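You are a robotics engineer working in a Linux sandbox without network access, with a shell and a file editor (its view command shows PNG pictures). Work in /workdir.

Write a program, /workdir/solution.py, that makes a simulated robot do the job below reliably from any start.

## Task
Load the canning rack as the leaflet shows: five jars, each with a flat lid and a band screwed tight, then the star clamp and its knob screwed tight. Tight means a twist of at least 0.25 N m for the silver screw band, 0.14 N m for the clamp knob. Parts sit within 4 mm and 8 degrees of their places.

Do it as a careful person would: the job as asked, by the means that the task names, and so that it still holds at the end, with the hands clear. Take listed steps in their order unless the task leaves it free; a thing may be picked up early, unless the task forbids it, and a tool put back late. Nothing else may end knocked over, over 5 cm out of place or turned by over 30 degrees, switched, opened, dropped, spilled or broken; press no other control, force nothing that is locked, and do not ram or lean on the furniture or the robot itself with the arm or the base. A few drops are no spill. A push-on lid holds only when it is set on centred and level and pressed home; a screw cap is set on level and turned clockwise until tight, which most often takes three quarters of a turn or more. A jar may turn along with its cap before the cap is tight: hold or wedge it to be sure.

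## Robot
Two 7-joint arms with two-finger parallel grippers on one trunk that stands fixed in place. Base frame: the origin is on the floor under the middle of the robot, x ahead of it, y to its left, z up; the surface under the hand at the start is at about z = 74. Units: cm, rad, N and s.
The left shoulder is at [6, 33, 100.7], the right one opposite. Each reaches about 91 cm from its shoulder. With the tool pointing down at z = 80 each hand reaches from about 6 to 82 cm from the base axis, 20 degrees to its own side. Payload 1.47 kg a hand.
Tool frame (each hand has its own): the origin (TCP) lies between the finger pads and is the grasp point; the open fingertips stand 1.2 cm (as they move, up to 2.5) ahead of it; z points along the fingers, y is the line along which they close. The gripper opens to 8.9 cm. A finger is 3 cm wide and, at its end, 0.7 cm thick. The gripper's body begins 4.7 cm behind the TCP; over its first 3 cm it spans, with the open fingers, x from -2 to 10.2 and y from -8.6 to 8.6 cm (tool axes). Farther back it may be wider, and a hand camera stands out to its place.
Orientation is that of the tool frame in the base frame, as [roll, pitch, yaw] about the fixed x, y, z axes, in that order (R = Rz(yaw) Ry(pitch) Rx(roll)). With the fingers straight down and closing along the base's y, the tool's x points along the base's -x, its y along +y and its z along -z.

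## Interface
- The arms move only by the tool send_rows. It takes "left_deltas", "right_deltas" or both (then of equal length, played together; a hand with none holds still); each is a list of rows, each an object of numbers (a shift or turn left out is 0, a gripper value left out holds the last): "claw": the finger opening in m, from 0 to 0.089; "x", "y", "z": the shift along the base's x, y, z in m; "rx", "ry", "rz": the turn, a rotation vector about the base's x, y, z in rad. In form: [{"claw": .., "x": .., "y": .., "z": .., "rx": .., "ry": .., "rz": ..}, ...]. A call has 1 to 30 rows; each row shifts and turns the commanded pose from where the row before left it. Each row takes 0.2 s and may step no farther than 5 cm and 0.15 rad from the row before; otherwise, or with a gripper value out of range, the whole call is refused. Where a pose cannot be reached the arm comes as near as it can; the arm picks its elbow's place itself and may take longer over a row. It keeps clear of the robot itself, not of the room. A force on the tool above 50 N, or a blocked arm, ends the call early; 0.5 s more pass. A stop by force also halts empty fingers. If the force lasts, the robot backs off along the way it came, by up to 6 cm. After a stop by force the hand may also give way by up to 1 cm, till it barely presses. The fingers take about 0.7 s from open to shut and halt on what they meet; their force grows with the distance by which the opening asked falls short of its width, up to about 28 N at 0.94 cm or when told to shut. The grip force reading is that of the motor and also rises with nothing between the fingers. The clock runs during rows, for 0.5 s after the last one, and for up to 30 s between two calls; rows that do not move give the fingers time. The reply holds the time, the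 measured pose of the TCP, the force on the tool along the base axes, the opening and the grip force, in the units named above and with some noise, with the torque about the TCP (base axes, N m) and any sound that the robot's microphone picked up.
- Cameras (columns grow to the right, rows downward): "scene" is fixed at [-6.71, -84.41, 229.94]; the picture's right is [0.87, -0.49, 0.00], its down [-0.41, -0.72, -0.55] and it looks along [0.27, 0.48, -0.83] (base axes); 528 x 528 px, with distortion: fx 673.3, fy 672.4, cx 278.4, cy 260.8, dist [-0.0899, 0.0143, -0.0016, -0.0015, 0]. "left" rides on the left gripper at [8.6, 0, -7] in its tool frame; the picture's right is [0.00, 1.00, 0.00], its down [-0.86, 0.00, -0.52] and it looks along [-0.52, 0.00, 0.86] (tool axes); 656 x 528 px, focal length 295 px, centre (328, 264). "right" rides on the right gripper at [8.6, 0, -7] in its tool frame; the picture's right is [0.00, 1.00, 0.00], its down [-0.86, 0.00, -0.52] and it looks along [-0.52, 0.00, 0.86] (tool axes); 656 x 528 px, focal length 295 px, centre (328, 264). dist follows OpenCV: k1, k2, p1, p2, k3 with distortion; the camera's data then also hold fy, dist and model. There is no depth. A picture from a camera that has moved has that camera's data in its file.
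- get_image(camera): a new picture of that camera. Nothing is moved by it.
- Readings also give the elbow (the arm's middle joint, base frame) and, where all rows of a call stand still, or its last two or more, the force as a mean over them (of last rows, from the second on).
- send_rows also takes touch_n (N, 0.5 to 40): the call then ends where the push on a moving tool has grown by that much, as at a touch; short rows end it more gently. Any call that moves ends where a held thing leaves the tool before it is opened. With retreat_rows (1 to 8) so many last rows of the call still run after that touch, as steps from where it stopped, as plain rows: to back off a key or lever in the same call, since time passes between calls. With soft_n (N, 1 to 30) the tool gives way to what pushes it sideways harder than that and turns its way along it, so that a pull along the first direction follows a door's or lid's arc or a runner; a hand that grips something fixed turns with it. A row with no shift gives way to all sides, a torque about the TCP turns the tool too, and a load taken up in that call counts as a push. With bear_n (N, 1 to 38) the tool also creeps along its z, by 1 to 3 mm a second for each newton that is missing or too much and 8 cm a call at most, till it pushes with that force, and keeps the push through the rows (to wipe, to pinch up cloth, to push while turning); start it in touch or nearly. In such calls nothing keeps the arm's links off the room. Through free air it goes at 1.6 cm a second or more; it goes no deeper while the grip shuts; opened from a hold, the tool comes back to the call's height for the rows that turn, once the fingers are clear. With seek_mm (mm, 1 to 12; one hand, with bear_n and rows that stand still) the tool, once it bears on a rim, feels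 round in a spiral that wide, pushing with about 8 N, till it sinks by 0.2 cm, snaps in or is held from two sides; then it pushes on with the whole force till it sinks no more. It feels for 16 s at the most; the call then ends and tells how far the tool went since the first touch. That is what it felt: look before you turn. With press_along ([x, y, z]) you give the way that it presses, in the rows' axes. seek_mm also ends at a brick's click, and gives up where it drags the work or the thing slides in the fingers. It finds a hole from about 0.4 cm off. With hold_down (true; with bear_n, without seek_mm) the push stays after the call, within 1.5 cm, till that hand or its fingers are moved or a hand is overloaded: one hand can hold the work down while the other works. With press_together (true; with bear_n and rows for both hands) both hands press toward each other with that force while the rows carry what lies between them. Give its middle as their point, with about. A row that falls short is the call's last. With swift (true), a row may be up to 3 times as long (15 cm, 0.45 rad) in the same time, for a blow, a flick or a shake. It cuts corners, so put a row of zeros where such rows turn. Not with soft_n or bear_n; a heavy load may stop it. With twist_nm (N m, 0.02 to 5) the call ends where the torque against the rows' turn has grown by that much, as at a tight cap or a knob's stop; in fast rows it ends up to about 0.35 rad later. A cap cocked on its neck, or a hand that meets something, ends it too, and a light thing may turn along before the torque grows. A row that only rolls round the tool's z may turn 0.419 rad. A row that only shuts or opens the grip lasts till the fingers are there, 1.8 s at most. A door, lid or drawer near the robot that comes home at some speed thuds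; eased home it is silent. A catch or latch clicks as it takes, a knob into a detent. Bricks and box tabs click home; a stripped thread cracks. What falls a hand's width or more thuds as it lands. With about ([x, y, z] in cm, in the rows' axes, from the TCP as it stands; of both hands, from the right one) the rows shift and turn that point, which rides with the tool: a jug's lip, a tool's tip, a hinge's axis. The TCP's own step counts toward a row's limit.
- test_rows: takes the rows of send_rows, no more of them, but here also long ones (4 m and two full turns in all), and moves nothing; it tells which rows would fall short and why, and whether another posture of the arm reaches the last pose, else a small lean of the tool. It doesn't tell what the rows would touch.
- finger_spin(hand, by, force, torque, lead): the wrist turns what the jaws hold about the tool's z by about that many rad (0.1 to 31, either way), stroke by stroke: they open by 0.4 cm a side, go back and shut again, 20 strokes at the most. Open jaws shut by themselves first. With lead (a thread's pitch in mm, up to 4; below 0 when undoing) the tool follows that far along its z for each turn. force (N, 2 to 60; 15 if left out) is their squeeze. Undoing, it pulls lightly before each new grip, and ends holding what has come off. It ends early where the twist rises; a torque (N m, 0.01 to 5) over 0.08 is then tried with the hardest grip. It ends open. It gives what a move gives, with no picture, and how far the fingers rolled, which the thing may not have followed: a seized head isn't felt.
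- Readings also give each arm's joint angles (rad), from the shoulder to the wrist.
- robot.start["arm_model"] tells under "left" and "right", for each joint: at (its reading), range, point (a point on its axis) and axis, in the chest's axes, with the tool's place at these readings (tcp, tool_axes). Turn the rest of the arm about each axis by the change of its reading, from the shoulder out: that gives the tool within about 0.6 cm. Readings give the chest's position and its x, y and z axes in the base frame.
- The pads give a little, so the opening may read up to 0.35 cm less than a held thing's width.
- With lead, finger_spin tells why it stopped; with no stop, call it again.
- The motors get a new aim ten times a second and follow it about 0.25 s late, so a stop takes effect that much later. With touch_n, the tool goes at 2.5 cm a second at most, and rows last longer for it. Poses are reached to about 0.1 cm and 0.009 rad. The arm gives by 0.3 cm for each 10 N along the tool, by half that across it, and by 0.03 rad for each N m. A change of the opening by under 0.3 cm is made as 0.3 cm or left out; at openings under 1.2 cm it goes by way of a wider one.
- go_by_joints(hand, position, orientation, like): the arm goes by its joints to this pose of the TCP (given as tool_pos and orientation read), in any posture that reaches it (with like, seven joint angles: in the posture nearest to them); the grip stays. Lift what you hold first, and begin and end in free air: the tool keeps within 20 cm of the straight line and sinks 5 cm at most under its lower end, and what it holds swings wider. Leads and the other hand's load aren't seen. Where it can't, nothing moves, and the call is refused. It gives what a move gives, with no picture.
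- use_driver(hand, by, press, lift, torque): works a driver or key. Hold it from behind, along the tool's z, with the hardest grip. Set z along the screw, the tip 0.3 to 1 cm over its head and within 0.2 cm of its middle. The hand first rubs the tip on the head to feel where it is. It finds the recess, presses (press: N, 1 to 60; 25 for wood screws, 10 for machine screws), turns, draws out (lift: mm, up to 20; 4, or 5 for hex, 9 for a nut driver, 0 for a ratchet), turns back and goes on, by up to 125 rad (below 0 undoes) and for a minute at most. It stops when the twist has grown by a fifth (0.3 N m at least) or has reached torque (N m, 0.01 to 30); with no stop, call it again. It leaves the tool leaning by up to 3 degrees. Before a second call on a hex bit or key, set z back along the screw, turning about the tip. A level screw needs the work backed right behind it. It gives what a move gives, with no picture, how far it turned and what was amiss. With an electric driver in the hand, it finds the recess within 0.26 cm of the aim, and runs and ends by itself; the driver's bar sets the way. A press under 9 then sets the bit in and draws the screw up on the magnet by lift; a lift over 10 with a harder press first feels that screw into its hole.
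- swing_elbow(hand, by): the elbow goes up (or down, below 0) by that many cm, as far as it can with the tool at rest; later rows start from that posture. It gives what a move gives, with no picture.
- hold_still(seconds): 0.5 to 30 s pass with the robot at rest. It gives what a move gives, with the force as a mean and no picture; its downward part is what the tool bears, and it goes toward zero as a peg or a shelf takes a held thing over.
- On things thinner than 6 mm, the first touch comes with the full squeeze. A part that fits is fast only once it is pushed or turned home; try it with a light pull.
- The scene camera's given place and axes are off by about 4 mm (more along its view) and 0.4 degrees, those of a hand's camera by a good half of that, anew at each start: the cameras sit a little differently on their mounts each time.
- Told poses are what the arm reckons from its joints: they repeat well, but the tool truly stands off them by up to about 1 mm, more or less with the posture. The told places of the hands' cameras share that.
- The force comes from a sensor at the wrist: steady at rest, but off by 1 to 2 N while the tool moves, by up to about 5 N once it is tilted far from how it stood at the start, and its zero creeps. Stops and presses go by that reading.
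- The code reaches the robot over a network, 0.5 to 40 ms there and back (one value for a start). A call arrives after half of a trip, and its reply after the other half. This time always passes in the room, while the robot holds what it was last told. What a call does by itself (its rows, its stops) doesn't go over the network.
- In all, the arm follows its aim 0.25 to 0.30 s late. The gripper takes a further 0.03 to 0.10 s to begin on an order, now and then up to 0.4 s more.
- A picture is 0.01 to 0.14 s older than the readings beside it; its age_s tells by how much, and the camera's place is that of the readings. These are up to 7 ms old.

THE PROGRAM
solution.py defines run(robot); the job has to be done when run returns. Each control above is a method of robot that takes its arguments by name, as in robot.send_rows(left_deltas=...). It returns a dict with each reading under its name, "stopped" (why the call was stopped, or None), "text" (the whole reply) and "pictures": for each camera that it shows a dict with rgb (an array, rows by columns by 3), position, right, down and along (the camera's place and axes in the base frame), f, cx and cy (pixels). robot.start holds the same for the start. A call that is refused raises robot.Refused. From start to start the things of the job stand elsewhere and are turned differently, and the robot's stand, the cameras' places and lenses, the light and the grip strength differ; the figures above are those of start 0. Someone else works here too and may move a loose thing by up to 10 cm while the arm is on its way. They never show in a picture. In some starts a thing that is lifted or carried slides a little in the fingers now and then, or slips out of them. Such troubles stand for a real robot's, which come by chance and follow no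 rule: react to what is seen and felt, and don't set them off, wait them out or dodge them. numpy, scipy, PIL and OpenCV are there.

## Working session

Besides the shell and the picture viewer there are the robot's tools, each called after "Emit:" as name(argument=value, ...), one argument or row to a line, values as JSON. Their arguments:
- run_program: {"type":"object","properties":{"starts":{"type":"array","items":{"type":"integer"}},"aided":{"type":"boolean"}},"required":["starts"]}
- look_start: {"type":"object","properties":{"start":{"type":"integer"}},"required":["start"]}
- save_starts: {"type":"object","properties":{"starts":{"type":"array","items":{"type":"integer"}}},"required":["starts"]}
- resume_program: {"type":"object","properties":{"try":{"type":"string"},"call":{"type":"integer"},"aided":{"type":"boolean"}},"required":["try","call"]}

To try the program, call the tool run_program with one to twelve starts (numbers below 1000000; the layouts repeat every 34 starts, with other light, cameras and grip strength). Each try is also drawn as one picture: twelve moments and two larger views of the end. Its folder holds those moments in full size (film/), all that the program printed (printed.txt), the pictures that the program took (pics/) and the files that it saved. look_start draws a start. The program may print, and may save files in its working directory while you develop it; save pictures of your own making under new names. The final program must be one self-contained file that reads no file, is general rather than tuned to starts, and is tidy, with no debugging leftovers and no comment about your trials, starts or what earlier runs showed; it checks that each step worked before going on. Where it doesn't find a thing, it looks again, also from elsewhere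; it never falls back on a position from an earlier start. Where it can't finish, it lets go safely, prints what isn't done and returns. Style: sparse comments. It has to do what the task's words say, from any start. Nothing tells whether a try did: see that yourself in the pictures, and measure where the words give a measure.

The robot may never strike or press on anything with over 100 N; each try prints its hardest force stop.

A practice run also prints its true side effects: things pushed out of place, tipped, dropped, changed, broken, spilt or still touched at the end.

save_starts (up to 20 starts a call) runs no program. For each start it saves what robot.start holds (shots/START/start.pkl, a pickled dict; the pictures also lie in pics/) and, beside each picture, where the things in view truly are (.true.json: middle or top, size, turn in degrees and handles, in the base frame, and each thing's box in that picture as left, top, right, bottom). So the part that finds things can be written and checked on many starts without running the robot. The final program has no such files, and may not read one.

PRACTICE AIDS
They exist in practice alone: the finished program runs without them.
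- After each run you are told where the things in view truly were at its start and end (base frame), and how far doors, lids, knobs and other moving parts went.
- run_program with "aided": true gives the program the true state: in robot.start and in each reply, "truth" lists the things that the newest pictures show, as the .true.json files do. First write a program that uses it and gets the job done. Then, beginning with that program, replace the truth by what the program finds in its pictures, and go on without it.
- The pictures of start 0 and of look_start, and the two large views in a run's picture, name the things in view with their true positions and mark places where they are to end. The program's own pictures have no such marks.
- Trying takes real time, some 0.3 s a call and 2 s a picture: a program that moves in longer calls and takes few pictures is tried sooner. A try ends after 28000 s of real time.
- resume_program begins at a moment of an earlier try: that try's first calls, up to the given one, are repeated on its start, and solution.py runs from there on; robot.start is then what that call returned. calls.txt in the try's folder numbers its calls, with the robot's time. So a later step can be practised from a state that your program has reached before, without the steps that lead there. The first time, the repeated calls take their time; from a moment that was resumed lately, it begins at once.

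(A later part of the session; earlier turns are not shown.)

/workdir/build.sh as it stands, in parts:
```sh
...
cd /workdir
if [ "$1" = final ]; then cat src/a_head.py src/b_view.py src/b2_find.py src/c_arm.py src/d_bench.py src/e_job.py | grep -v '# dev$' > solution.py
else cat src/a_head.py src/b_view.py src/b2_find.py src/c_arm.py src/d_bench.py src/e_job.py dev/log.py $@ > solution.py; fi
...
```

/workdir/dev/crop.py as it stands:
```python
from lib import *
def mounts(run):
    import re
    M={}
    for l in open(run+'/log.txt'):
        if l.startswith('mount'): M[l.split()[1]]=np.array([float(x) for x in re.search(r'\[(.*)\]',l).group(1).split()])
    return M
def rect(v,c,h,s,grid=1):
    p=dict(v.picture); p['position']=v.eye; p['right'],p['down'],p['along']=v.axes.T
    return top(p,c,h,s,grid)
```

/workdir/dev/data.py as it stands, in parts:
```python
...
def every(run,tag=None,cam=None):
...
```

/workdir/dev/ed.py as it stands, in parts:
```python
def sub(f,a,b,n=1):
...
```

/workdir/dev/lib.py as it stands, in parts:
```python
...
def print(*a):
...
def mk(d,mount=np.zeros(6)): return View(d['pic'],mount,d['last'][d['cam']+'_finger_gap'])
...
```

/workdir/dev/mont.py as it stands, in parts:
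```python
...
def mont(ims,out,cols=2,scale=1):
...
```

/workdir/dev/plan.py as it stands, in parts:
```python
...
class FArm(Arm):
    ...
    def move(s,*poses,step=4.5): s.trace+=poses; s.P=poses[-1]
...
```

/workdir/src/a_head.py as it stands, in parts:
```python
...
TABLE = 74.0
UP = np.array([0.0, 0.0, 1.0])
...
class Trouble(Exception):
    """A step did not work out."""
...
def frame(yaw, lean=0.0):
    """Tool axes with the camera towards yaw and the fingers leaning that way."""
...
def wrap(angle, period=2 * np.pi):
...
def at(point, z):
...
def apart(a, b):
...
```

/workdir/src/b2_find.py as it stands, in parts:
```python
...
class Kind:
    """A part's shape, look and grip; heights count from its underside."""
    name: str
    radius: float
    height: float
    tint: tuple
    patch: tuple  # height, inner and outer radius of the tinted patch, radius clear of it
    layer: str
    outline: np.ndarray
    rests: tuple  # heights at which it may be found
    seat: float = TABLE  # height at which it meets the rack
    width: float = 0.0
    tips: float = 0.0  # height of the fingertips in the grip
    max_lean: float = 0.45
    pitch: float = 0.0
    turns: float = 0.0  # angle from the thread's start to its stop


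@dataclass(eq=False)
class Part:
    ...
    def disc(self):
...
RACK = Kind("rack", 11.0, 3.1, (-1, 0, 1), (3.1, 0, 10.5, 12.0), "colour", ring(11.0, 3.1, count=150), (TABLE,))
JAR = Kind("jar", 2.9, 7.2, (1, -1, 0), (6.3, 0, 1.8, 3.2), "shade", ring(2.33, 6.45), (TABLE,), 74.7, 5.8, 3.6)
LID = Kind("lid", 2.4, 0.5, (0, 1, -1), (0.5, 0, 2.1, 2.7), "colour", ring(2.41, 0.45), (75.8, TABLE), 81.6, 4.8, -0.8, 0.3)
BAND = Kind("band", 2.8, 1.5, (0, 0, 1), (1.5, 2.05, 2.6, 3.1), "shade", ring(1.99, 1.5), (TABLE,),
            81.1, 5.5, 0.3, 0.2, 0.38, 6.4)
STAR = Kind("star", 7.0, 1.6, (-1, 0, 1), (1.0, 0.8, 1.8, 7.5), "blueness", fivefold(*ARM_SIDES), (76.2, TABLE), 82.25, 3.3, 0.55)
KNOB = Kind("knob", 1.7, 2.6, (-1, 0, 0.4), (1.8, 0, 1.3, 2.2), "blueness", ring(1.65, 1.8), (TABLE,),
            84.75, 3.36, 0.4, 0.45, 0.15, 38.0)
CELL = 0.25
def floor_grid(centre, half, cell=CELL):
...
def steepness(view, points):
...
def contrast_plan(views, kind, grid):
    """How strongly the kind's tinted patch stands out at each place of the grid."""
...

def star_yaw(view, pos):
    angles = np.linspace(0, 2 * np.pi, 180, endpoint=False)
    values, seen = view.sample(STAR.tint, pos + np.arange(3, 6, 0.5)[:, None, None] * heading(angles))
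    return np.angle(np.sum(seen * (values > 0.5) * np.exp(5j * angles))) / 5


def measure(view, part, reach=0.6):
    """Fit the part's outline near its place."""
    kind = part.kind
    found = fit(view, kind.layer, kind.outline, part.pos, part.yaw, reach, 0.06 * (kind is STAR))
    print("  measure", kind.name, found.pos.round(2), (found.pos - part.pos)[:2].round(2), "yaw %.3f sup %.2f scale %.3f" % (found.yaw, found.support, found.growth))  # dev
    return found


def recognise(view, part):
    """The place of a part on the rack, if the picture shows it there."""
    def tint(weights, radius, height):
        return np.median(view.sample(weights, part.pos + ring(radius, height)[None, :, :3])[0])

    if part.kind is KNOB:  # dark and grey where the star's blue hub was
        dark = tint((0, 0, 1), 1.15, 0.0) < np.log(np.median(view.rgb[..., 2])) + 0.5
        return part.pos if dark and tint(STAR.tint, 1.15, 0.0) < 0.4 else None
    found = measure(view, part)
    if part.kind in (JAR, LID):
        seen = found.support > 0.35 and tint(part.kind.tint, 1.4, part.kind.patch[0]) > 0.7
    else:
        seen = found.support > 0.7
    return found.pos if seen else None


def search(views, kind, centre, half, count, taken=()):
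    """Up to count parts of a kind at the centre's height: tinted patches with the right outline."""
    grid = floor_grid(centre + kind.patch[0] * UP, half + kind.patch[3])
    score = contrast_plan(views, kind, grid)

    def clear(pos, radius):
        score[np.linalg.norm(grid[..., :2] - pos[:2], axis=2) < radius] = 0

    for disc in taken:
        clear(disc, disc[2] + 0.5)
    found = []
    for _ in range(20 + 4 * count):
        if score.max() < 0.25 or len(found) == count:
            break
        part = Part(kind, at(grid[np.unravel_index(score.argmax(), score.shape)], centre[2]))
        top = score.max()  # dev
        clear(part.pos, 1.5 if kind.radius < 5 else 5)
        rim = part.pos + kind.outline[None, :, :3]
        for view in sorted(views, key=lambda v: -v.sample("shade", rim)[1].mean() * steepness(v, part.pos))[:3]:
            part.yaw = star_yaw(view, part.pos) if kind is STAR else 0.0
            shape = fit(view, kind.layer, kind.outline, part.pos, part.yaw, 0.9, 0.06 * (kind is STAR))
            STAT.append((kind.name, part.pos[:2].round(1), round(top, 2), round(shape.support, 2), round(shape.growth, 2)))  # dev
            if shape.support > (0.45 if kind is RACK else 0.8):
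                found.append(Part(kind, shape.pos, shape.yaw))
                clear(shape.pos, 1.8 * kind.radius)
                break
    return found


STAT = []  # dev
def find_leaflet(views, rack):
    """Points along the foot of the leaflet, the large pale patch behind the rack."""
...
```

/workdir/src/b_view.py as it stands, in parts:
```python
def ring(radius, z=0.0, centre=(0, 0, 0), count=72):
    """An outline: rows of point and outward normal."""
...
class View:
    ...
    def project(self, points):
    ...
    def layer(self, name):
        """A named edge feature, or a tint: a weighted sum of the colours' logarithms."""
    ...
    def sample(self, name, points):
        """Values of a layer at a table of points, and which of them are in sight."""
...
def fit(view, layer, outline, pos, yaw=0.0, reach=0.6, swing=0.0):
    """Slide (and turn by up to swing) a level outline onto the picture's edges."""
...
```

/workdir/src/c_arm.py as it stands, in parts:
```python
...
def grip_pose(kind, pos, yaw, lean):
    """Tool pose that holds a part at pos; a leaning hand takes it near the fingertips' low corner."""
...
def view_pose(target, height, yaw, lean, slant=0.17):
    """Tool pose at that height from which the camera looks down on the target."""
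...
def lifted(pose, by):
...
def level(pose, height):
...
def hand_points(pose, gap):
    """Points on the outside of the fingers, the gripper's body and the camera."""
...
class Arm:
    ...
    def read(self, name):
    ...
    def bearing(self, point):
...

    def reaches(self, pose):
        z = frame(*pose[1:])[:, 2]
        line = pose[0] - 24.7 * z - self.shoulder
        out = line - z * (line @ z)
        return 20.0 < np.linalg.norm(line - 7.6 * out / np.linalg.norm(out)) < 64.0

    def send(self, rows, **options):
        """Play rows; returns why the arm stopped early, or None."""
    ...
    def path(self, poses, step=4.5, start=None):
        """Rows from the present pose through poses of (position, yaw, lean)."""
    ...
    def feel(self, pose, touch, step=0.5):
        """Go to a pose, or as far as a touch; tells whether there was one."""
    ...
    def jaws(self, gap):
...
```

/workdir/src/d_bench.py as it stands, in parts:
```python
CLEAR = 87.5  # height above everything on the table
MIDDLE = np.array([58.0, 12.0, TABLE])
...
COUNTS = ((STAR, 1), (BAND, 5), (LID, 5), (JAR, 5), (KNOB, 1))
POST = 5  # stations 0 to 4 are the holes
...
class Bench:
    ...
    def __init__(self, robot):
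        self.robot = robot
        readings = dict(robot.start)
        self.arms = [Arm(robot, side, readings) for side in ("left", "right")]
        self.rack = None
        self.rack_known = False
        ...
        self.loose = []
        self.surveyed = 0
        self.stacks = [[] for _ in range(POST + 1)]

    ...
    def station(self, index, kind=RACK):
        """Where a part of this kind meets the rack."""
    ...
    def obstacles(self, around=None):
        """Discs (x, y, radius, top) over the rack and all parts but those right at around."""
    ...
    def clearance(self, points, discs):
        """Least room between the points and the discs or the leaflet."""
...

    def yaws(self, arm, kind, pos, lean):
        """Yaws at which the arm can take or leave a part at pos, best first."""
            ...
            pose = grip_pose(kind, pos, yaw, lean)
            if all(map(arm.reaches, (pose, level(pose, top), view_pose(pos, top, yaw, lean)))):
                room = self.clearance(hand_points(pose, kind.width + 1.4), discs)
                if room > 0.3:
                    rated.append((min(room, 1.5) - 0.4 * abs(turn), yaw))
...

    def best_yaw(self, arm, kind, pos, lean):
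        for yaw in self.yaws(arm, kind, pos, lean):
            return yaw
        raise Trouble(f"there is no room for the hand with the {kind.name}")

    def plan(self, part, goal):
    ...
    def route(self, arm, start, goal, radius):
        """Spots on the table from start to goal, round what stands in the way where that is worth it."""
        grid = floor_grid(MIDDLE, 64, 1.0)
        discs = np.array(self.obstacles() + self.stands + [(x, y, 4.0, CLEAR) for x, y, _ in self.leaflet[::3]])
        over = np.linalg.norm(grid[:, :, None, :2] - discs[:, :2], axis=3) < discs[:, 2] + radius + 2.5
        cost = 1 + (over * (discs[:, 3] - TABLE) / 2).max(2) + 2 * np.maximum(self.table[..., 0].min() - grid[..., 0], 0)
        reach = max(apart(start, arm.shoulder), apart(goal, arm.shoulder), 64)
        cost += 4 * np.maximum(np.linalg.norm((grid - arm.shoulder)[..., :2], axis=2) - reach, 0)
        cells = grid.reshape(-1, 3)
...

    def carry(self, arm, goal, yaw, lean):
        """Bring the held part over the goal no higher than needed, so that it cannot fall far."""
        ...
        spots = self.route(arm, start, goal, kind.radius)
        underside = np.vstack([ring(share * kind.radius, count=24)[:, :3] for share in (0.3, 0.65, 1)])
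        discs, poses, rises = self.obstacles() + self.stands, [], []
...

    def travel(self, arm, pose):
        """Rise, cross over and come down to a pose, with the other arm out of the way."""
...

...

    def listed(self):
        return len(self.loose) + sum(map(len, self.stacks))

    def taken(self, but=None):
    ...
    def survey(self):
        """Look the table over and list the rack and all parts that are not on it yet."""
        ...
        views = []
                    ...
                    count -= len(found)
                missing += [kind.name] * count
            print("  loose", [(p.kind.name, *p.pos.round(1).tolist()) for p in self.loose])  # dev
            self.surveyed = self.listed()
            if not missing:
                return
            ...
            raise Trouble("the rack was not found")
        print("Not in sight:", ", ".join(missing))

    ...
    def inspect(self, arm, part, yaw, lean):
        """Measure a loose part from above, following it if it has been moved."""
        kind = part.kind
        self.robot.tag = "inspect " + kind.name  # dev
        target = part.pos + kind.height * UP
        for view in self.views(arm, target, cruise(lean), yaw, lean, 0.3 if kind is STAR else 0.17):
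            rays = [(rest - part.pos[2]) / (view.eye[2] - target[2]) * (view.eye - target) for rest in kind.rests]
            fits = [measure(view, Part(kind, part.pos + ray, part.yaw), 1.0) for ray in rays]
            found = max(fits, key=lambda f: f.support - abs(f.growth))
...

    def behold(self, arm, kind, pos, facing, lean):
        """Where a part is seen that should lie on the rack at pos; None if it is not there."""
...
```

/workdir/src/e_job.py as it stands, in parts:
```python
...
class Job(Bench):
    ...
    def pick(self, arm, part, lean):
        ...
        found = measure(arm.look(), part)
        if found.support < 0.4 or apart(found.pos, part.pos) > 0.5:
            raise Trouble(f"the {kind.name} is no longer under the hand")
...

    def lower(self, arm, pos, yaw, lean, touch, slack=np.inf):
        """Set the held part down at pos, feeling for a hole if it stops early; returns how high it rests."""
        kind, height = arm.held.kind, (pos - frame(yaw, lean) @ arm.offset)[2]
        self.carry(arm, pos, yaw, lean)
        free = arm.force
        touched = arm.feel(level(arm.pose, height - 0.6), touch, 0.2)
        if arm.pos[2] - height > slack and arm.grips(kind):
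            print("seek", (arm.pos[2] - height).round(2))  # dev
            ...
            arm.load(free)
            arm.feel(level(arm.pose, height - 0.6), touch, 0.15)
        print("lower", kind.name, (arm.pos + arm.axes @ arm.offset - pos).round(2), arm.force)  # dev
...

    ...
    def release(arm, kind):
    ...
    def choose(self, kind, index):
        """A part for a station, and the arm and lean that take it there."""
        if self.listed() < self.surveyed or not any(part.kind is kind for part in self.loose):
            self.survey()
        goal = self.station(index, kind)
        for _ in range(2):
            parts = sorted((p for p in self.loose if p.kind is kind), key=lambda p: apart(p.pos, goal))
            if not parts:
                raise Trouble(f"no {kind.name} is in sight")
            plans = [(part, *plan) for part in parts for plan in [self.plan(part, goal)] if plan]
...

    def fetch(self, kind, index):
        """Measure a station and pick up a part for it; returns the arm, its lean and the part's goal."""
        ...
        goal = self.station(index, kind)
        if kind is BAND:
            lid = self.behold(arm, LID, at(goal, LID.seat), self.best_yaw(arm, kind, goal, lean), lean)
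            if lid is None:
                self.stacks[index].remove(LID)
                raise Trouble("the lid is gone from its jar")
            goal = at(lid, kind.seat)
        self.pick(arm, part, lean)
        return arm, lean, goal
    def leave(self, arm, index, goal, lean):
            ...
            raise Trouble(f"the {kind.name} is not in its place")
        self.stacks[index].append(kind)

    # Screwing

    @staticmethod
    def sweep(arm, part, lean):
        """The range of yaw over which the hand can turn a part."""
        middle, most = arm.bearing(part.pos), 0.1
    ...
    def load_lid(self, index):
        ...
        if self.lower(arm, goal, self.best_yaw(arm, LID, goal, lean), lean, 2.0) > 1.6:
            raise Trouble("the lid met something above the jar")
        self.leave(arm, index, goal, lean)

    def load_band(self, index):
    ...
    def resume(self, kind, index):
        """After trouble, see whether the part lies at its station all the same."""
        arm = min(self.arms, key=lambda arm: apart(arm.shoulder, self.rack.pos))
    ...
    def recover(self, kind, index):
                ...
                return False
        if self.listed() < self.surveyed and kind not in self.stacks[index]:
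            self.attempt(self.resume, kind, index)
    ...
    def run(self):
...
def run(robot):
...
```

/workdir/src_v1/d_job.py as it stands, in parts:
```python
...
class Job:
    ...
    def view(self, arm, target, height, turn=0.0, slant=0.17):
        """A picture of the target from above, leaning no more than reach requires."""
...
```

View /workdir/dev/v.png

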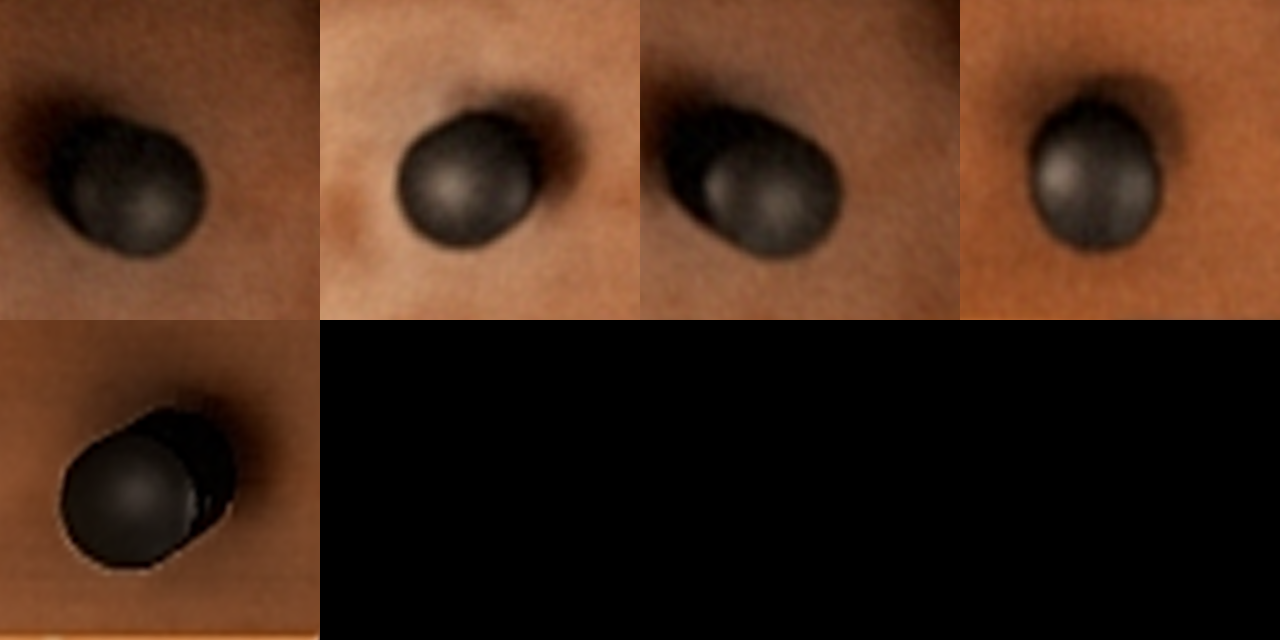

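```bash
cd /workdir && cp -r src src_v3 && for r in runs/*; do n=$(grep -c "PIC.*survey" $r/log.txt 2>/dev/null); [ "${n:-0}" -gt 0 ] && echo -n "${r#runs/}:$n "; done; echo; cat dev/ed.py; sed -n 1,40p dev/plan.py
```

```text
018_start3:6 018_start42:6 020_start3:6 021_start0:62 021_start22:14 021_start3:6 021_start9:12 022_start22:14 023_start22:14 024_start69:6 024_start70:12 024_start72:24 024_start73:90 024_start74:30 024_start75:6 024_start76:6 024_start78:12 024_start79:6 024_start80:54 024_start81:12 024_start82:18 027_start71:6 027_start77:24 027_start85:6 028_start100:12 028_start111:12 028_start119:12 028_start135:6 028_start139:12 028_start68:24 028_start86:12 028_start88:6 028_start91:12 028_start92:6 028_start94:18 028_start96:6 
def sub(f,a,b,n=1):
    f=f if '/' in f or f.endswith('.sh') else 'src/'+f
    s=open(f).read(); assert a in s,(f,a); open(f,'w').write(s.replace(a,b) if n==0 else s.replace(a,b,n))
from lib import *
from layouts import truth
for f in ('d_bench','e_job'): exec(open('/workdir/src/%s.py'%f).read())
import types,time
class FArm(Arm):
    pos=property(lambda s:s.P[0]); yaw=property(lambda s:s.P[1]); lean=property(lambda s:s.P[2]); axes=property(lambda s:frame(*s.P[1:]))
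    def move(s,*poses,step=4.5): s.trace+=poses; s.P=poses[-1]
class Sim(Job):
    def pick(s,arm,part,lean):
        yaw=s.best_yaw(arm,part.kind,part.pos,lean); arm.P=grip_pose(part.kind,part.pos,yaw,lean)
        arm.held, arm.offset, arm.twist = part, arm.axes.T @ (part.pos - arm.pos), part.yaw - arm.yaw
        s.loose.remove(part); arm.trace=[arm.P]
    def put(s,arm,pos,lean):
        s.carry(arm,pos,s.best_yaw(arm,arm.held.kind,pos,lean),lean)
        tr=np.array([p[0]+frame(*p[1:])@arm.offset for p in arm.trace]); s.traces.append((arm.held.kind,tr))
        s.unreach+=sum(not arm.reaches(p) for p in arm.trace)
        s.note.append('%s%s%.2f'%(arm.held.kind.name[0],arm.side[0].upper(),lean) if lean else arm.held.kind.name[0]+arm.side[0].upper())
    def set_down(s,arm,pos,lean):
        s.put(arm,pos,lean); s.note[-1]+='>'; arm.held.pos=pos; s.loose.append(arm.held); arm.held=None
    def survey(s): raise Trouble('none')
ims=[]; L=[]
for k in range(34):
    d=pickle.load(open(f'shots/{k}/start.pkl','rb')); R=types.SimpleNamespace(start=d)
    J=Sim(R); J.arms=[FArm(R,a.side,a.readings) for a in J.arms]; J.traces=[]; J.note=[]; J.unreach=0
    for t in truth(k):
        kind={'rack':RACK,'jar':JAR,'lid':LID,'band':BAND,'clamp':STAR,'knob':KNOB}[t['name'].split()[-1]]
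        p=Part(kind,at(t['centre'],t['foot_top_z'][0]),np.radians(t['yaw']+90))
        if kind is RACK: J.rack=p
        else: J.loose.append(p)
    start=[p.disc for p in J.loose+[J.rack]]
    X=max([16]+[p.pos[0]-J.rack.pos[0]+6 for p in J.loose if -16<p.pos[1]-J.rack.pos[1]<20]); J.leaflet=np.array([J.rack.pos+[X,y,0] for y in range(-16,21)])
    J.table = cv2.convexHull(np.float32([part.pos[:2] for part in J.loose + [J.rack]]))
    J.stands = [(*part.pos[:2], 8.0, part.disc[3]) for part in J.loose if part.pos[2] > TABLE]
    for kind in (JAR, LID, BAND):
        places = [part.pos for part in J.loose if part.kind is kind]
        arm = min(J.arms, key=lambda arm: sum(apart(pos, arm.shoulder) for pos in places))
        J.steps += [(kind, index) for index in sorted(range(POST), key=lambda i: -apart(J.station(i), arm.shoulder))]
    J.steps+=[(STAR,5),(KNOB,5)]; t0=time.time()
    for kind,i in J.steps:
        try:
```

```bash
cd /workdir && python - <<'E'
import sys; sys.path.insert(0,'dev')
from ed import sub
sub('b2_find.py','''    turns: float = 0.0  # angle from the thread's start to its stop
''','''    turns: float = 0.0  # angle from the thread's start to its stop
    wall: float = 0.0  # how much lower the outline runs on the side that faces the camera
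''')
sub('b2_find.py','84.75, 3.36, 0.4, 0.45, 0.15, 38.0)','84.75, 3.36, 0.4, 0.45, 0.15, 38.0, 1.6)')
sub('b2_find.py','''    kind = part.kind
    found = fit(view, kind.layer, kind.outline, part.pos, part.yaw, reach, 0.06 * (kind is STAR))
''','''    kind, outline = part.kind, part.kind.outline.copy()
    outline[:, 2] -= kind.wall * (np.sum((view.eye - part.pos - outline[:, :3]) * outline[:, 3:], axis=1) > 0)
    found = fit(view, kind.layer, outline, part.pos, part.yaw, reach, 0.06 * (kind is STAR))
''')
sub('b2_find.py','''            shape = fit(view, kind.layer, kind.outline, part.pos, part.yaw, 0.9, 0.06 * (kind is STAR))
''','''            shape = measure(view, part, 0.9)
''')
sub('b2_find.py','''    print("  measure", kind.name''','''    if reach != 0.9: print("  measure", kind.name''')
E
cat > dev/surv2.py <<'E'
from lib import *
exec(open('/workdir/src/d_bench.py').read())
import types
from multiprocessing import Pool
def one(run):
    D=every(run,'survey')[:6]; V=[mk(d) for d in D]
    STAT.clear(); rack=search(V,RACK,MIDDLE,45,1)[0]; leaf=find_leaflet(V,rack); loose=[]; out=[]
    for kind,count in COUNTS:
        STAT.clear()
        for rest in kind.rests:
            taken=[p.disc for p in loose+[rack]]+[(x+8,y,8) for x,y,_ in leaf]
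            f=search(V,kind,at(MIDDLE,rest),58,count,taken) if count else []; loose+=f; count-=len(f)
        mine=[p for p in loose if p.kind is kind]
        true=[max([s[3] for s in STAT if apart(s[1],p.pos)<1.6] or [9]) for p in mine]
        STAT.clear(); search(V,kind,at(MIDDLE,kind.rests[-1]),58,3,[p.disc for p in loose+[rack]]+[(x+8,y,8) for x,y,_ in leaf])
        out.append('%s %s%.2f/%.2f'%(kind.name[0],'MISS%d '%count if count else '',min(true or [0]),max([s[3] for s in STAT] or [0])))
    return '%s leaf %d  %s'%(run[5:],len(leaf),'  '.join(out))
if __name__=='__main__':
    for s in Pool(8).map(one,sys.argv[1:]): print(s)
E
nproc; time python dev/surv2.py runs/024* runs/027* runs/028* runs/021*
```

```text
2
024_start69 leaf 44  s 1.00/0.28  b 1.00/0.64  l 0.97/1.00  j 0.88/0.75  k 1.00/0.44
024_start70 leaf 42  s 1.00/0.33  b 1.00/0.78  l 0.97/1.00  j MISS1 0.94/0.75  k 1.00/0.44
024_start72 leaf 43  s 1.00/0.26  b 1.00/0.62  l 0.93/0.72  j MISS1 1.00/0.75  k 0.97/0.46
024_start73 leaf 44  s 1.00/0.35  b 1.00/0.64  l 0.99/0.74  j 0.89/0.64  k 1.00/0.58
024_start74 leaf 43  s 1.00/0.23  b 1.00/0.72  l 0.97/1.00  j 0.92/0.75  k 1.00/0.40
024_start75 leaf 45  s 1.00/0.27  b 1.00/0.71  l 0.88/0.78  j 0.85/0.69  k 1.00/0.40
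024_start76 leaf 44  s 1.00/0.33  b 1.00/0.79  l 0.93/0.71  j 1.00/0.81  k 0.97/0.49
024_start78 leaf 43  s 0.99/0.32  b 1.00/0.58  l 1.00/0.88  j 0.92/0.68  k 1.00/0.47
024_start79 leaf 43  s 1.00/0.39  b 1.00/0.75  l 0.96/0.75  j 1.00/0.75  k MISS1 0.00/0.75
024_start80 leaf 43  s 0.97/0.28  b 1.00/0.71  l 0.97/0.82  j 0.85/0.79  k 0.93/0.50
024_start81 leaf 43  s 1.00/0.26  b 1.00/0.72  l 0.94/1.00  j MISS1 0.92/0.76  k 0.99/0.56
024_start82 leaf 43  s 1.00/0.30  b 1.00/0.61  l 0.89/0.86  j 0.83/0.74  k 0.99/0.46
027_start71 leaf 42  s 1.00/0.30  b 1.00/0.74  l 0.92/0.88  j 1.00/0.71  k 1.00/0.53
027_start77 leaf 42  s 1.00/0.27  b 1.00/0.71  l 0.97/1.00  j MISS2 0.89/0.71  k 1.00/0.39
027_start85 leaf 44  s 0.99/0.34  b 1.00/0.67  l 0.83/1.00  j 0.99/0.76  k 1.00/0.44
028_start100 leaf 42  s 1.00/0.29  b 1.00/0.72  l 0.93/1.00  j MISS1 0.88/0.78  k 1.00/0.47
028_start111 leaf 42  s 1.00/0.30  b 1.00/0.76  l 0.96/1.00  j MISS2 1.00/0.71  k 1.00/0.40
028_start119 leaf 43  s 1.00/0.31  b 1.00/0.72  l 0.88/1.00  j 0.96/0.76  k 1.00/0.56
028_start135 leaf 42  s 1.00/0.25  b 1.00/0.75  l 0.92/1.00  j 0.99/0.68  k 0.96/0.39
028_start139 leaf 41  s 0.98/0.30  b 1.00/0.72  l 0.93/1.00  j 0.99/0.69  k 1.00/0.51
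028_start68 leaf 43  s 0.96/0.37  b 1.00/0.81  l 0.96/0.68  j 1.00/0.71  k MISS1 0.00/0.67
028_start86 leaf 42  s 1.00/0.31  b 1.00/0.83  l 0.97/0.93  j MISS1 0.96/0.79  k 1.00/0.51
028_start88 leaf 43  s 0.99/0.32  b 1.00/0.69  l 0.96/1.00  j 1.00/0.72  k 1.00/0.36
028_start91 leaf 43  s 0.97/0.34  b 1.00/0.71  l 0.92/1.00  j 0.93/0.71  k MISS1 0.00/0.81
028_start92 leaf 42  s 1.00/0.31  b 1.00/0.72  l 0.94/1.00  j 0.99/0.74  k 0.99/0.49
028_start94 leaf 44  s 0.99/0.40  b 1.00/0.76  l 0.94/0.86  j 0.86/0.78  k 0.97/0.46
028_start96 leaf 43  s 1.00/0.33  b 1.00/0.71  l 0.85/0.72  j 0.93/0.69  k 1.00/0.68
021_start0 leaf 44  s 0.95/0.33  b 1.00/0.54  l 0.97/0.71  j 0.82/0.85  k 0.88/0.58
021_start22 leaf 44  s 0.98/0.39  b 1.00/0.60  l 0.97/0.85  j MISS1 0.83/0.75  k 1.00/0.62
021_start3 leaf 0  s 0.98/0.31  b 1.00/0.69  l 0.93/0.72  j 0.99/0.72  k 1.00/0.57
021_start9 leaf 0  s 1.00/0.36  b 1.00/0.62  l 0.96/0.86  j 0.88/0.71  k 1.00/0.69
real	3m50.046s
user	7m20.099s
sys	0m12.681s
```

```bash
cd /workdir && cat > dev/kn2.py <<'E'
from crop import *
ims=[]
for run,k in (('028_start68',(34.3,28)),('028_start91',(46.5,27.4)),('024_start79',None)):
    D=every('runs/'+run,'survey'); V=[mk(d) for d in D[:6]]
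    if k is None:
        STAT.clear(); search(V,KNOB,np.array([58,12,74.]),58,1); k=max(STAT,key=lambda s:s[3])[1]
    k=at(k,74)
    g=floor_grid(k+1.8*UP,4); c=contrast_plan(V,KNOB,g); k2=at(g[np.unravel_index(c.argmax(),c.shape)],74); print(run,k,k2,c.max())
    for v in V:
        if v.sample('shade',k+KNOB.outline[None,:,:3])[1].mean()>0.5:
            r=measure(v,Part(KNOB,k2),0.9); print('%.2f@%.2f g %.2f'%(r.support,steepness(v,k),r.growth),r.pos)
            x,y=v.project(k+UP).astype(int); n=36
            L=v.layer('blueness'); L=np.uint8(np.clip((L+12)*16,0,255))
            for src in (v.picture['rgb'],np.dstack([L]*3)):
                im=cv2.resize(np.pad(src,((n,n),(n,n),(0,0)))[y:y+2*n,x:x+2*n],None,fx=3,fy=3,interpolation=cv2.INTER_CUBIC)
                for e in r.edges: cv2.circle(im,tuple(((e-[x-n,y-n])*3+1).astype(int).tolist()),1,(0,255,0),-1)
                ims.append(im)
mont(ims,'dev/v.png',6,1.0)
E
python dev/kn2.py
```

```text
028_start68 [34.3 28.  74. ] [35.55 27.75 74.  ] 0.6966406535723051
0.46@0.84 g -0.10 [34.385 28.312 74.   ]
0.51@0.92 g -0.06 [34.295 28.472 74.   ]
028_start91 [46.5 27.4 74. ] [46.5 27.4 74. ] 0.7101196900643311
1.00@0.84 g -0.14 [46.317 27.296 74.   ]
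0.81@0.86 g -0.18 [46.469 27.288 74.   ]
0.81@0.94 g -0.13 [46.316 27.231 74.   ]
024_start79 [ 41.3 -12.2  74. ] [ 41.3 -12.2  74. ] 0.8099156330596822
0.58@0.83 g 0.13 [ 40.761 -12.091  74.   ]
0.43@0.94 g 0.20 [ 40.76  -12.327  74.   ]
0.89@0.80 g 0.12 [ 41.871 -12.381  74.   ]
```

View /workdir/dev/v.png

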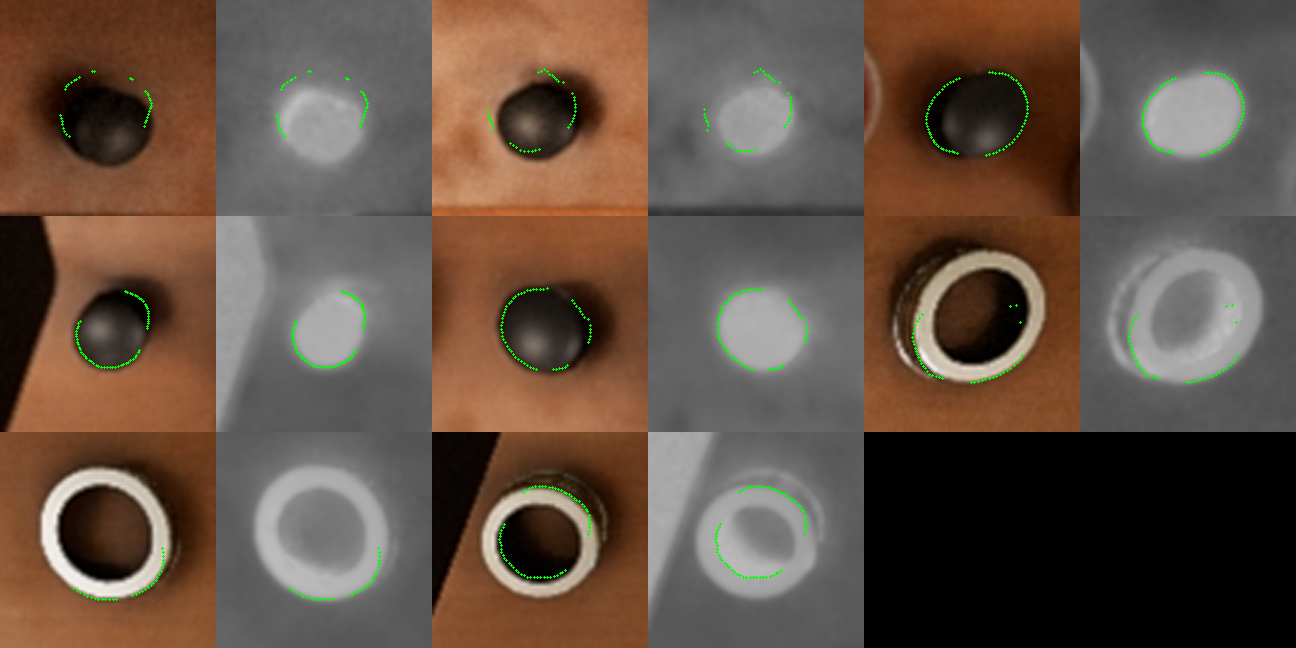

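```bash
cd /workdir && python - <<'E'
import sys; sys.path.insert(0,'dev')
from ed import sub
sub('b2_find.py','KNOB = Kind("knob", 1.7, 2.6, (-1, 0, 0.4), (1.8, 0, 1.3, 2.2),','KNOB = Kind("knob", 1.7, 2.6, "blueness", (1.2, 0, 1.5, 2.2),')
sub('b2_find.py','    tint: tuple\n','    tint: object  # the layer in which it stands out\n')
sub('b2_find.py','''            if shape.support > (0.45 if kind is RACK else 0.8):
''','''            if shape.support > (0.45 if kind is RACK else 0.8) and all(apart(shape.pos, disc) > disc[2] for disc in taken):
''')
sub('b2_find.py','''                clear(shape.pos, 1.8 * kind.radius)
''','''                taken = [*taken, found[-1].disc]
                clear(shape.pos, 1.8 * kind.radius)
''')
E
cat > dev/kn3.py <<'E'
from crop import *
import glob
rows=[]
for run in sorted(glob.glob('runs/028*')):
    M=mounts(run)
    for tag in ('inspect knob','hover knob'):
        for d in every(run,tag):
            v=mk(d,M[d['cam']])
            import re
            k=re.search(r'\n%d PIC.*\n  measure knob \[(.*?)\]'%int(d['file'][-8:-4]),open(run+'/log.txt').read()).group(1).split()
            k=np.array(k,float); o=[]
            for w in (0,1.0,1.3,1.6):
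                KNOB.wall=w; r=measure(v,Part(KNOB,k),0.6); o.append('%.2f %+.2f %s'%(r.support,r.growth,(r.pos-k)[:2].round(2)))
            print(run[-4:],tag[:3],'%.2f'%steepness(v,k),k[:2],' | '.join(o))
E
python dev/kn3.py
```

```text
t100 ins 0.99 [70.86 27.56] 0.93 +0.00 [-0.01 -0.  ] | 0.92 -0.01 [-0.03 -0.  ] | 0.90 -0.02 [-0.04 -0.  ] | 0.89 -0.02 [-0.05 -0.  ]
t100 hov 0.84 [70.78 27.57] 0.68 +0.00 [-0.01 -0.01] | 0.64 -0.02 [-0.05 -0.01] | 0.69 -0.01 [-0.03 -0.01] | 0.75 -0.03 [-0.05 -0.01]
t111 ins 1.00 [78.28 36.36] 0.97 +0.00 [0.01 0.01] | 0.97 +0.00 [0.01 0.01] | 0.97 +0.00 [0.01 0.01] | 0.97 +0.00 [0.01 0.01]
t111 hov 0.87 [78.18 36.35] 0.75 -0.01 [ 0.01 -0.  ] | 0.67 -0.02 [-0.01 -0.  ] | 0.68 -0.03 [-0.01 -0.01] | 0.72 -0.04 [-0.03 -0.01]
t119 ins 0.99 [53.27 31.35] 0.96 -0.01 [ 0.   -0.01] | 0.97 -0.03 [-0.03 -0.01] | 0.96 -0.03 [-0.04 -0.01] | 0.97 -0.04 [-0.05 -0.01]
t119 hov 0.83 [53.18 31.38] 0.74 +0.01 [-0. -0.] | 0.69 -0.00 [-0.02 -0.  ] | 0.76 -0.00 [-0.01 -0.  ] | 0.75 -0.02 [-0.04 -0.  ]
t135 ins 1.00 [77.77 16.35] 1.00 -0.01 [ 0.01 -0.  ] | 1.00 -0.01 [ 0.01 -0.  ] | 1.00 -0.01 [ 0.01 -0.  ] | 1.00 -0.01 [ 0.01 -0.  ]
t135 hov 0.89 [77.76 16.35] 0.71 -0.03 [ 0.01 -0.  ] | 0.64 -0.04 [-0.01 -0.  ] | 0.69 -0.03 [-0. -0.] | 0.61 -0.04 [-0.02  0.  ]
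t139 ins 0.96 [80.08 14.36] 0.68 +0.01 [ 0.01 -0.  ] | 0.68 +0.03 [0.01 0.02] | 0.68 +0.03 [0.01 0.02] | 0.74 +0.02 [0.01 0.01]
t139 ins 0.96 [80.01 14.26] 0.99 +0.04 [0.   0.02] | 1.00 -0.03 [0.1  0.04] | 0.96 -0.05 [0.13 0.05] | 0.93 -0.07 [0.17 0.05]
t139 ins 0.96 [80.1  14.34] 0.71 +0.02 [ 0.01 -0.  ] | 0.69 +0.02 [0.01 0.  ] | 0.71 +0.01 [ 0.01 -0.01] | 0.69 +0.01 [ 0.02 -0.02]
t139 ins 0.96 [79.98 14.28] 0.96 +0.03 [0.01 0.01] | 0.99 -0.03 [0.1  0.03] | 0.96 -0.05 [0.14 0.04] | 0.96 -0.08 [0.17 0.04]
t139 ins 1.00 [80.02 20.  ] 1.00 -0.01 [0.01 0.01] | 1.00 -0.01 [0.01 0.01] | 1.00 -0.01 [0.01 0.01] | 1.00 -0.01 [0.01 0.01]
t139 hov 0.98 [80.38 14.42] 0.38 +0.00 [0.02 0.03] | 0.38 +0.00 [0.   0.03] | 0.33 +0.01 [-0.04  0.04] | 0.46 +0.02 [-0.15  0.05]
t139 hov 0.98 [80.18 14.29] 0.46 +0.03 [ 0.01 -0.  ] | 0.49 +0.01 [0.   0.06] | 0.49 +0.01 [-0.    0.08] | 0.51 +0.00 [-0.   0.1]
t139 hov 0.90 [80.   20.03] 0.75 -0.00 [0.01 0.01] | 0.67 -0.02 [-0.01  0.  ] | 0.75 -0.02 [-0.01  0.01] | 0.69 -0.03 [-0.02  0.01]
rt68 ins 0.99 [31.34 19.7 ] 0.97 -0.01 [0.01 0.01] | 0.94 -0.03 [-0.02  0.02] | 0.94 -0.03 [-0.03  0.03] | 0.93 -0.04 [-0.03  0.03]
rt68 hov 0.83 [31.32 19.76] 0.68 -0.03 [0.   0.01] | 0.65 -0.03 [0.   0.01] | 0.71 -0.02 [0.01 0.01] | 0.71 -0.03 [-0.    0.01]
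rt86 ins 0.99 [71.37 15.09] 0.97 -0.00 [-0.01 -0.01] | 0.96 -0.02 [-0.03 -0.  ] | 0.94 -0.02 [-0.04 -0.  ] | 0.94 -0.03 [-0.05 -0.  ]
rt86 hov 0.84 [71.31 15.07] 0.68 -0.00 [-0.01 -0.  ] | 0.62 -0.01 [-0.02 -0.  ] | 0.75 -0.01 [-0.02 -0.01] | 0.79 -0.04 [-0.07  0.  ]
rt88 ins 0.99 [60.68 26.93] 0.96 -0.01 [ 0.02 -0.  ] | 0.97 -0.03 [-0.01  0.01] | 0.97 -0.04 [-0.02  0.01] | 0.96 -0.04 [-0.03  0.01]
rt88 hov 0.83 [60.58 26.99] 0.67 -0.02 [ 0.01 -0.  ] | 0.65 -0.03 [-0.01 -0.  ] | 0.62 -0.02 [ 0. -0.] | 0.65 -0.03 [-0.01  0.  ]
rt91 ins 0.99 [46.41 27.61] 0.96 -0.01 [-0.01  0.01] | 0.96 -0.03 [-0.05  0.02] | 0.96 -0.04 [-0.06  0.02] | 0.96 -0.05 [-0.07  0.02]
rt91 hov 0.83 [46.23 27.64] 0.65 -0.03 [-0.    0.01] | 0.62 -0.04 [-0.01  0.01] | 0.67 -0.04 [-0.01  0.01] | 0.60 -0.05 [-0.02  0.01]
rt92 ins 0.99 [71.04 36.86] 0.97 +0.02 [-0.01  0.01] | 0.96 -0.00 [-0.04  0.  ] | 0.94 -0.00 [-0.05  0.  ] | 0.94 -0.01 [-0.06  0.  ]
rt92 hov 0.83 [70.81 37.01] 0.62 +0.01 [-0.01 -0.  ] | 0.62 -0.00 [-0.02 -0.01] | 0.74 +0.01 [-0.01 -0.01] | 0.76 -0.01 [-0.04 -0.01]
rt96 ins 0.99 [65.82 38.16] 0.97 -0.00 [0. 0.] | 0.93 -0.02 [-0.03 -0.01] | 0.93 -0.03 [-0.04 -0.01] | 0.90 -0.03 [-0.05 -0.01]
rt96 hov 0.83 [65.71 38.16] 0.71 -0.01 [0.01 0.  ] | 0.67 -0.02 [-0.01 -0.  ] | 0.72 -0.00 [0.01 0.  ] | 0.78 -0.02 [-0.02 -0.  ]
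```

```bash
cd /workdir && python - <<'E'
import sys; sys.path.insert(0,'dev')
from ed import sub
F='b2_find.py'
sub(F,'0.15, 38.0, 1.6)','0.15, 38.0, 1.0)')
sub(F,'74.7, 5.8, 3.6)','74.7, 5.8, 3.1)')
sub(F,'''        return part.pos if dark and tint(STAR.tint, 1.15, 0.0) < 0.4 else None
    found = measure(view, part)
''','''        return part.pos if dark and tint(STAR.tint, 1.15, 0.0) < 0.4 else None
    if part.kind is LID:  # it may lie well off the jar's middle
        grid = floor_grid(part.pos + LID.height * UP, 6)
        score = contrast_plan([view], LID, grid) * (np.linalg.norm(grid - part.pos, axis=2) < 2.4)
        part = Part(LID, at(peak(score, grid), part.pos[2]))
    found = measure(view, part)
''')
sub(F,'''def star_yaw(''','''def peak(score, grid):
    return grid[np.unravel_index(score.argmax(), score.shape)]


def star_yaw(''')
sub(F,'at(grid[np.unravel_index(score.argmax(), score.shape)], centre[2])','at(peak(score, grid), centre[2])')
sub(F,'''            if shape.support > (0.45 if kind is RACK else 0.8) and all(apart(shape.pos, disc) > disc[2] for disc in taken):
''','''            new = all(apart(shape.pos, disc) > disc[2] for disc in taken)
            if new and shape.support > (0.45 if kind is RACK else 0.8):
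''')
F='c_arm.py'
sub(F,'def reaches(self, pose):','def reaches(self, pose, stretch=0.0):')
sub(F,'< 64.0\n','< 64.0 + stretch\n')
F='d_bench.py'
sub(F,'''        self.surveyed = 0
''','''        self.seen = Counter()  # the most parts of each kind that were ever listed
        self.unseen = 0.0  # height of the tallest part that has not been found
''')
sub(F,'def yaws(self, arm, kind, pos, lean):','def yaws(self, arm, kind, pos, lean, stretch=0.0):')
sub(F,'''            if all(map(arm.reaches, (pose, level(pose, top), view_pose(pos, top, yaw, lean)))):''','''            if all(arm.reaches(stop, stretch) for stop in (pose, level(pose, top), view_pose(pos, top, yaw, lean))):''')
sub(F,'if room > 0.3:','if room > 0.3 - stretch:')
sub(F,'''    def best_yaw(self, arm, kind, pos, lean):
        for yaw in self.yaws(arm, kind, pos, lean):
            return yaw
        raise Trouble(f"there is no room for the hand with the {kind.name}")
''','''    def best_yaw(self, arm, kind, pos, lean, cost=lambda yaw: 0):
        yaws = self.yaws(arm, kind, pos, lean) or self.yaws(arm, kind, pos, lean, 0.3)
        if not yaws:
            raise Trouble(f"there is no room for the hand with the {kind.name}")
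        return min(yaws, key=cost)
''')
sub(F,'''        """Spots on the table from start to goal, round what stands in the way where that is worth it."""
        grid = floor_grid(MIDDLE, 64, 1.0)
        discs = np.array(self.obstacles() + self.stands + [(x, y, 4.0, CLEAR) for x, y, _ in self.leaflet[::3]])
        over = np.linalg.norm(grid[:, :, None, :2] - discs[:, :2], axis=3) < discs[:, 2] + radius + 2.5
        cost = 1 + (over * (discs[:, 3] - TABLE) / 2).max(2) + 2 * np.maximum(self.table[..., 0].min() - grid[..., 0], 0)
''','''        """Spots on the table from start to goal, keeping off other things and the rack's holes where it can."""
        grid = floor_grid(MIDDLE, 64, 1.0)
        discs = np.array(self.obstacles() + self.stands + [(x, y, 4.0, CLEAR) for x, y, _ in self.leaflet[::3]])
        over = np.linalg.norm(grid[:, :, None, :2] - discs[:, :2], axis=3) < discs[:, 2] + radius + 2.0
        cost = 1 + (over * (discs[:, 3] - TABLE)).max(2) + 4 * np.maximum(self.table[..., 0].min() - grid[..., 0], 0)
        cost += sum(12 * (np.linalg.norm(grid - self.station(index), axis=2) < 4) for index in range(POST))
''')
sub(F,'''        cost += 4 * np.maximum(np.linalg.norm((grid''','''        cost += 8 * np.maximum(np.linalg.norm((grid''')
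a=open('src/'+F).read(); i=a.index('        underside = np.vstack'); j=a.index('    def travel(')
open('src/'+F,'w').write(a[:i]+'''        slid = np.vstack([ring(share * kind.radius, -0.8, count=24)[:, :3] for share in (0.3, 0.65, 1)])
        discs, poses, rises = self.obstacles() + self.stands, [], []
        for spot, facing in zip(spots, np.linspace(arm.yaw, yaw, len(spots))):
            poses.append((spot - frame(facing, lean) @ arm.offset, facing, lean))
            hand = hand_points(poses[-1], kind.width)
            rise = self.unseen + 1.2 + max(TABLE - hand[:, 2].min(), 0)
            while rise < 14 and self.clearance(np.vstack([hand, spot + slid]) + rise * UP, discs) < 0.8:
                rise += 0.2
            rises.append(rise)
        rises[0] = max(rises[0], start[2] - TABLE)
        poses = list(map(lifted, poses, maximum_filter1d(rises, 5)))
        arm.move(poses[0], step=1.0)
        if len(poses) > 14:
            arm.move(*poses[-13:0:-2][::-1], step=3.0)
        if arm.send(arm.path(poses[-12:]), touch_n=5):
            raise Trouble(f"the {kind.name} did not get through to its place")

'''+a[j:])
sub(F,'''    def listed(self):
        return len(self.loose) + sum(map(len, self.stacks))
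''','''    def stock(self):
        return sum(map(Counter, self.stacks), Counter(part.kind for part in self.loose))

    def lost(self, kind):
        return self.stock()[kind] < self.seen[kind]
''')
sub(F,'''                missing += [kind.name] * count
''','''                missing += [kind] * count
''')
sub(F,'''            self.surveyed = self.listed()
''','''            self.seen |= self.stock()
            self.unseen = max((kind.rests[0] + kind.height - TABLE for kind in missing), default=0.0)
''')
sub(F,'", ".join(missing))','", ".join(kind.name for kind in missing))')
sub(F,'''            rays = [(rest - part.pos[2]) / (view.eye[2] - target[2]) * (view.eye - target) for rest in kind.rests]
''','''            rests = {*kind.rests, part.pos[2]}
            rays = [(rest - part.pos[2]) / (view.eye[2] - target[2]) * (view.eye - target) for rest in rests]
''')
F='e_job.py'
sub(F,'if found.support < 0.4 or apart(found.pos, part.pos) > 0.5:','if found.support < 0.3 or apart(found.pos, part.pos) > 0.5:')
sub(F,'''        kind, height = arm.held.kind, (pos - frame(yaw, lean) @ arm.offset)[2]
        self.carry(arm, pos, yaw, lean)
        free = arm.force
        touched = arm.feel(level(arm.pose, height - 0.6), touch, 0.2)
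''','''        kind, pose = arm.held.kind, (pos - frame(yaw, lean) @ arm.offset, yaw, lean)
        self.carry(arm, pos, yaw, lean)
        free, height = arm.force, pose[0][2]
        touched = arm.feel(lifted(pose, -1.0), touch, 0.2)
''')
sub(F,'arm.feel(level(arm.pose, height - 0.6), touch, 0.15)','arm.feel(level(arm.pose, height - 1.0), touch, 0.15)')
sub(F,'''        if self.listed() < self.surveyed or not any(part.kind is kind for part in self.loose):
            self.survey()
        goal''','''        if self.lost(kind) or not any(part.kind is kind for part in self.loose):
            self.survey()
        goal''')
sub(F,'''            if not parts:
                raise Trouble(f"no {kind.name} is in sight")''','''            if self.lost(kind) or not parts:
                raise Trouble(f"a {kind.name} is nowhere to be seen")''')
sub(F,'''        if kind is BAND:
            lid = self.behold(arm, LID, at(goal, LID.seat), self.best_yaw(arm, kind, goal, lean), lean)
            if lid is None:
                self.stacks[index].remove(LID)
                raise Trouble("the lid is gone from its jar")
            goal = at(lid, kind.seat)
''','''        if kind is BAND:
            goal = at(self.centre_lid(arm, index, lean), kind.seat)
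''')
sub(F,'''    def fetch(self''','''    def centre_lid(self, arm, index, lean):
        """Where the lid lies on its jar; one that is off the middle is first pushed there with the fingers."""
        seat = self.station(index, LID)
        for allowed in (0.3, 0.35, 0.4, 0.5):
            lid = self.behold(arm, LID, seat, self.best_yaw(arm, BAND, seat, lean), lean)
            if lid is None:
                self.stacks[index].remove(LID)
                raise Trouble("the lid is gone from its jar")
            if apart(lid, seat) < allowed:
                return lid
            print("Centring", (lid - seat).round(2))  # dev
            across = np.arctan2(*(lid - seat)[1::-1]) + np.pi / 2
            pose = grip_pose(LID, seat, self.best_yaw(arm, LID, seat, lean, lambda yaw: abs(wrap(yaw - across, np.pi))), lean)
            arm.jaws(LID.width + 2 * apart(lid, seat) + 1.0)
            self.travel(arm, lifted(pose, 2.5))
            if not arm.feel(pose, 3.0):
                arm.jaws(LID.width - 0.2)
                self.release(arm, LID)
        raise Trouble("the lid does not lie flat on its jar")

    def fetch(self''')
sub(F,'''            raise Trouble("the lid met something above the jar")
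''','''            raise Trouble("the lid met something above the jar")
        arm.jaws(LID.width + 0.3)  # the pads guide it down onto the rim
''')
sub(F,'''        """After trouble, see whether the part lies at its station all the same."""''','''        """Look for a lost part on the rack: at its station, or astray on the plate."""''')
sub(F,'''            self.stacks[index].append(kind)

    def advance''','''            self.stacks[index].append(kind)
        else:
            plate = self.rack.pos + RACK.height * UP
            views = list(self.views(arm, plate, 94.0, arm.bearing(plate), 0.0, 0.26))
            self.loose += search(views, kind, plate, 8, 1, self.obstacles()[:-1])

    def advance''')
sub(F,'if self.listed() < self.surveyed and kind not in self.stacks[index]:','if self.lost(kind) and kind not in self.stacks[index]:')
E
./build.sh; sed -n 40,80p dev/plan.py
```

```text
1264 solution.py
        try:
            part,arm,lean=J.choose(kind,i); J.pick(arm,part,lean); J.put(arm,J.station(i,kind),lean); arm.held=None
        except Trouble as e:
            if str(e)!='none': J.note.append('!!'+str(e))
        J.stacks[i].append(kind)
    ln=[np.linalg.norm(np.diff(t,axis=0),axis=1).sum() for _,t in J.traces]; L+=ln
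    print(k,' '.join(J.note),'unreach',J.unreach,'%.0fs'%(time.time()-t0))
    im=np.full((300,480,3),255,'u1'); px=lambda p:(int((72-p[1])*4),int((97-p[0])*4))
    for c in start: cv2.circle(im,px(c),int(c[2]*4),(0,0,0),1)
    for kind,t in J.traces:
        for a,b in zip(t,t[1:]): cv2.line(im,px(a),px(b),{'jar':(255,0,0),'lid':(200,160,0),'band':(0,160,0)}.get(kind.name,(0,0,255)),1 if max(a[2],b[2])<77.5 else 2)
    ims.append(im)
print(np.mean(L)); mont(ims[:9],'dev/v.png',3,1)
```

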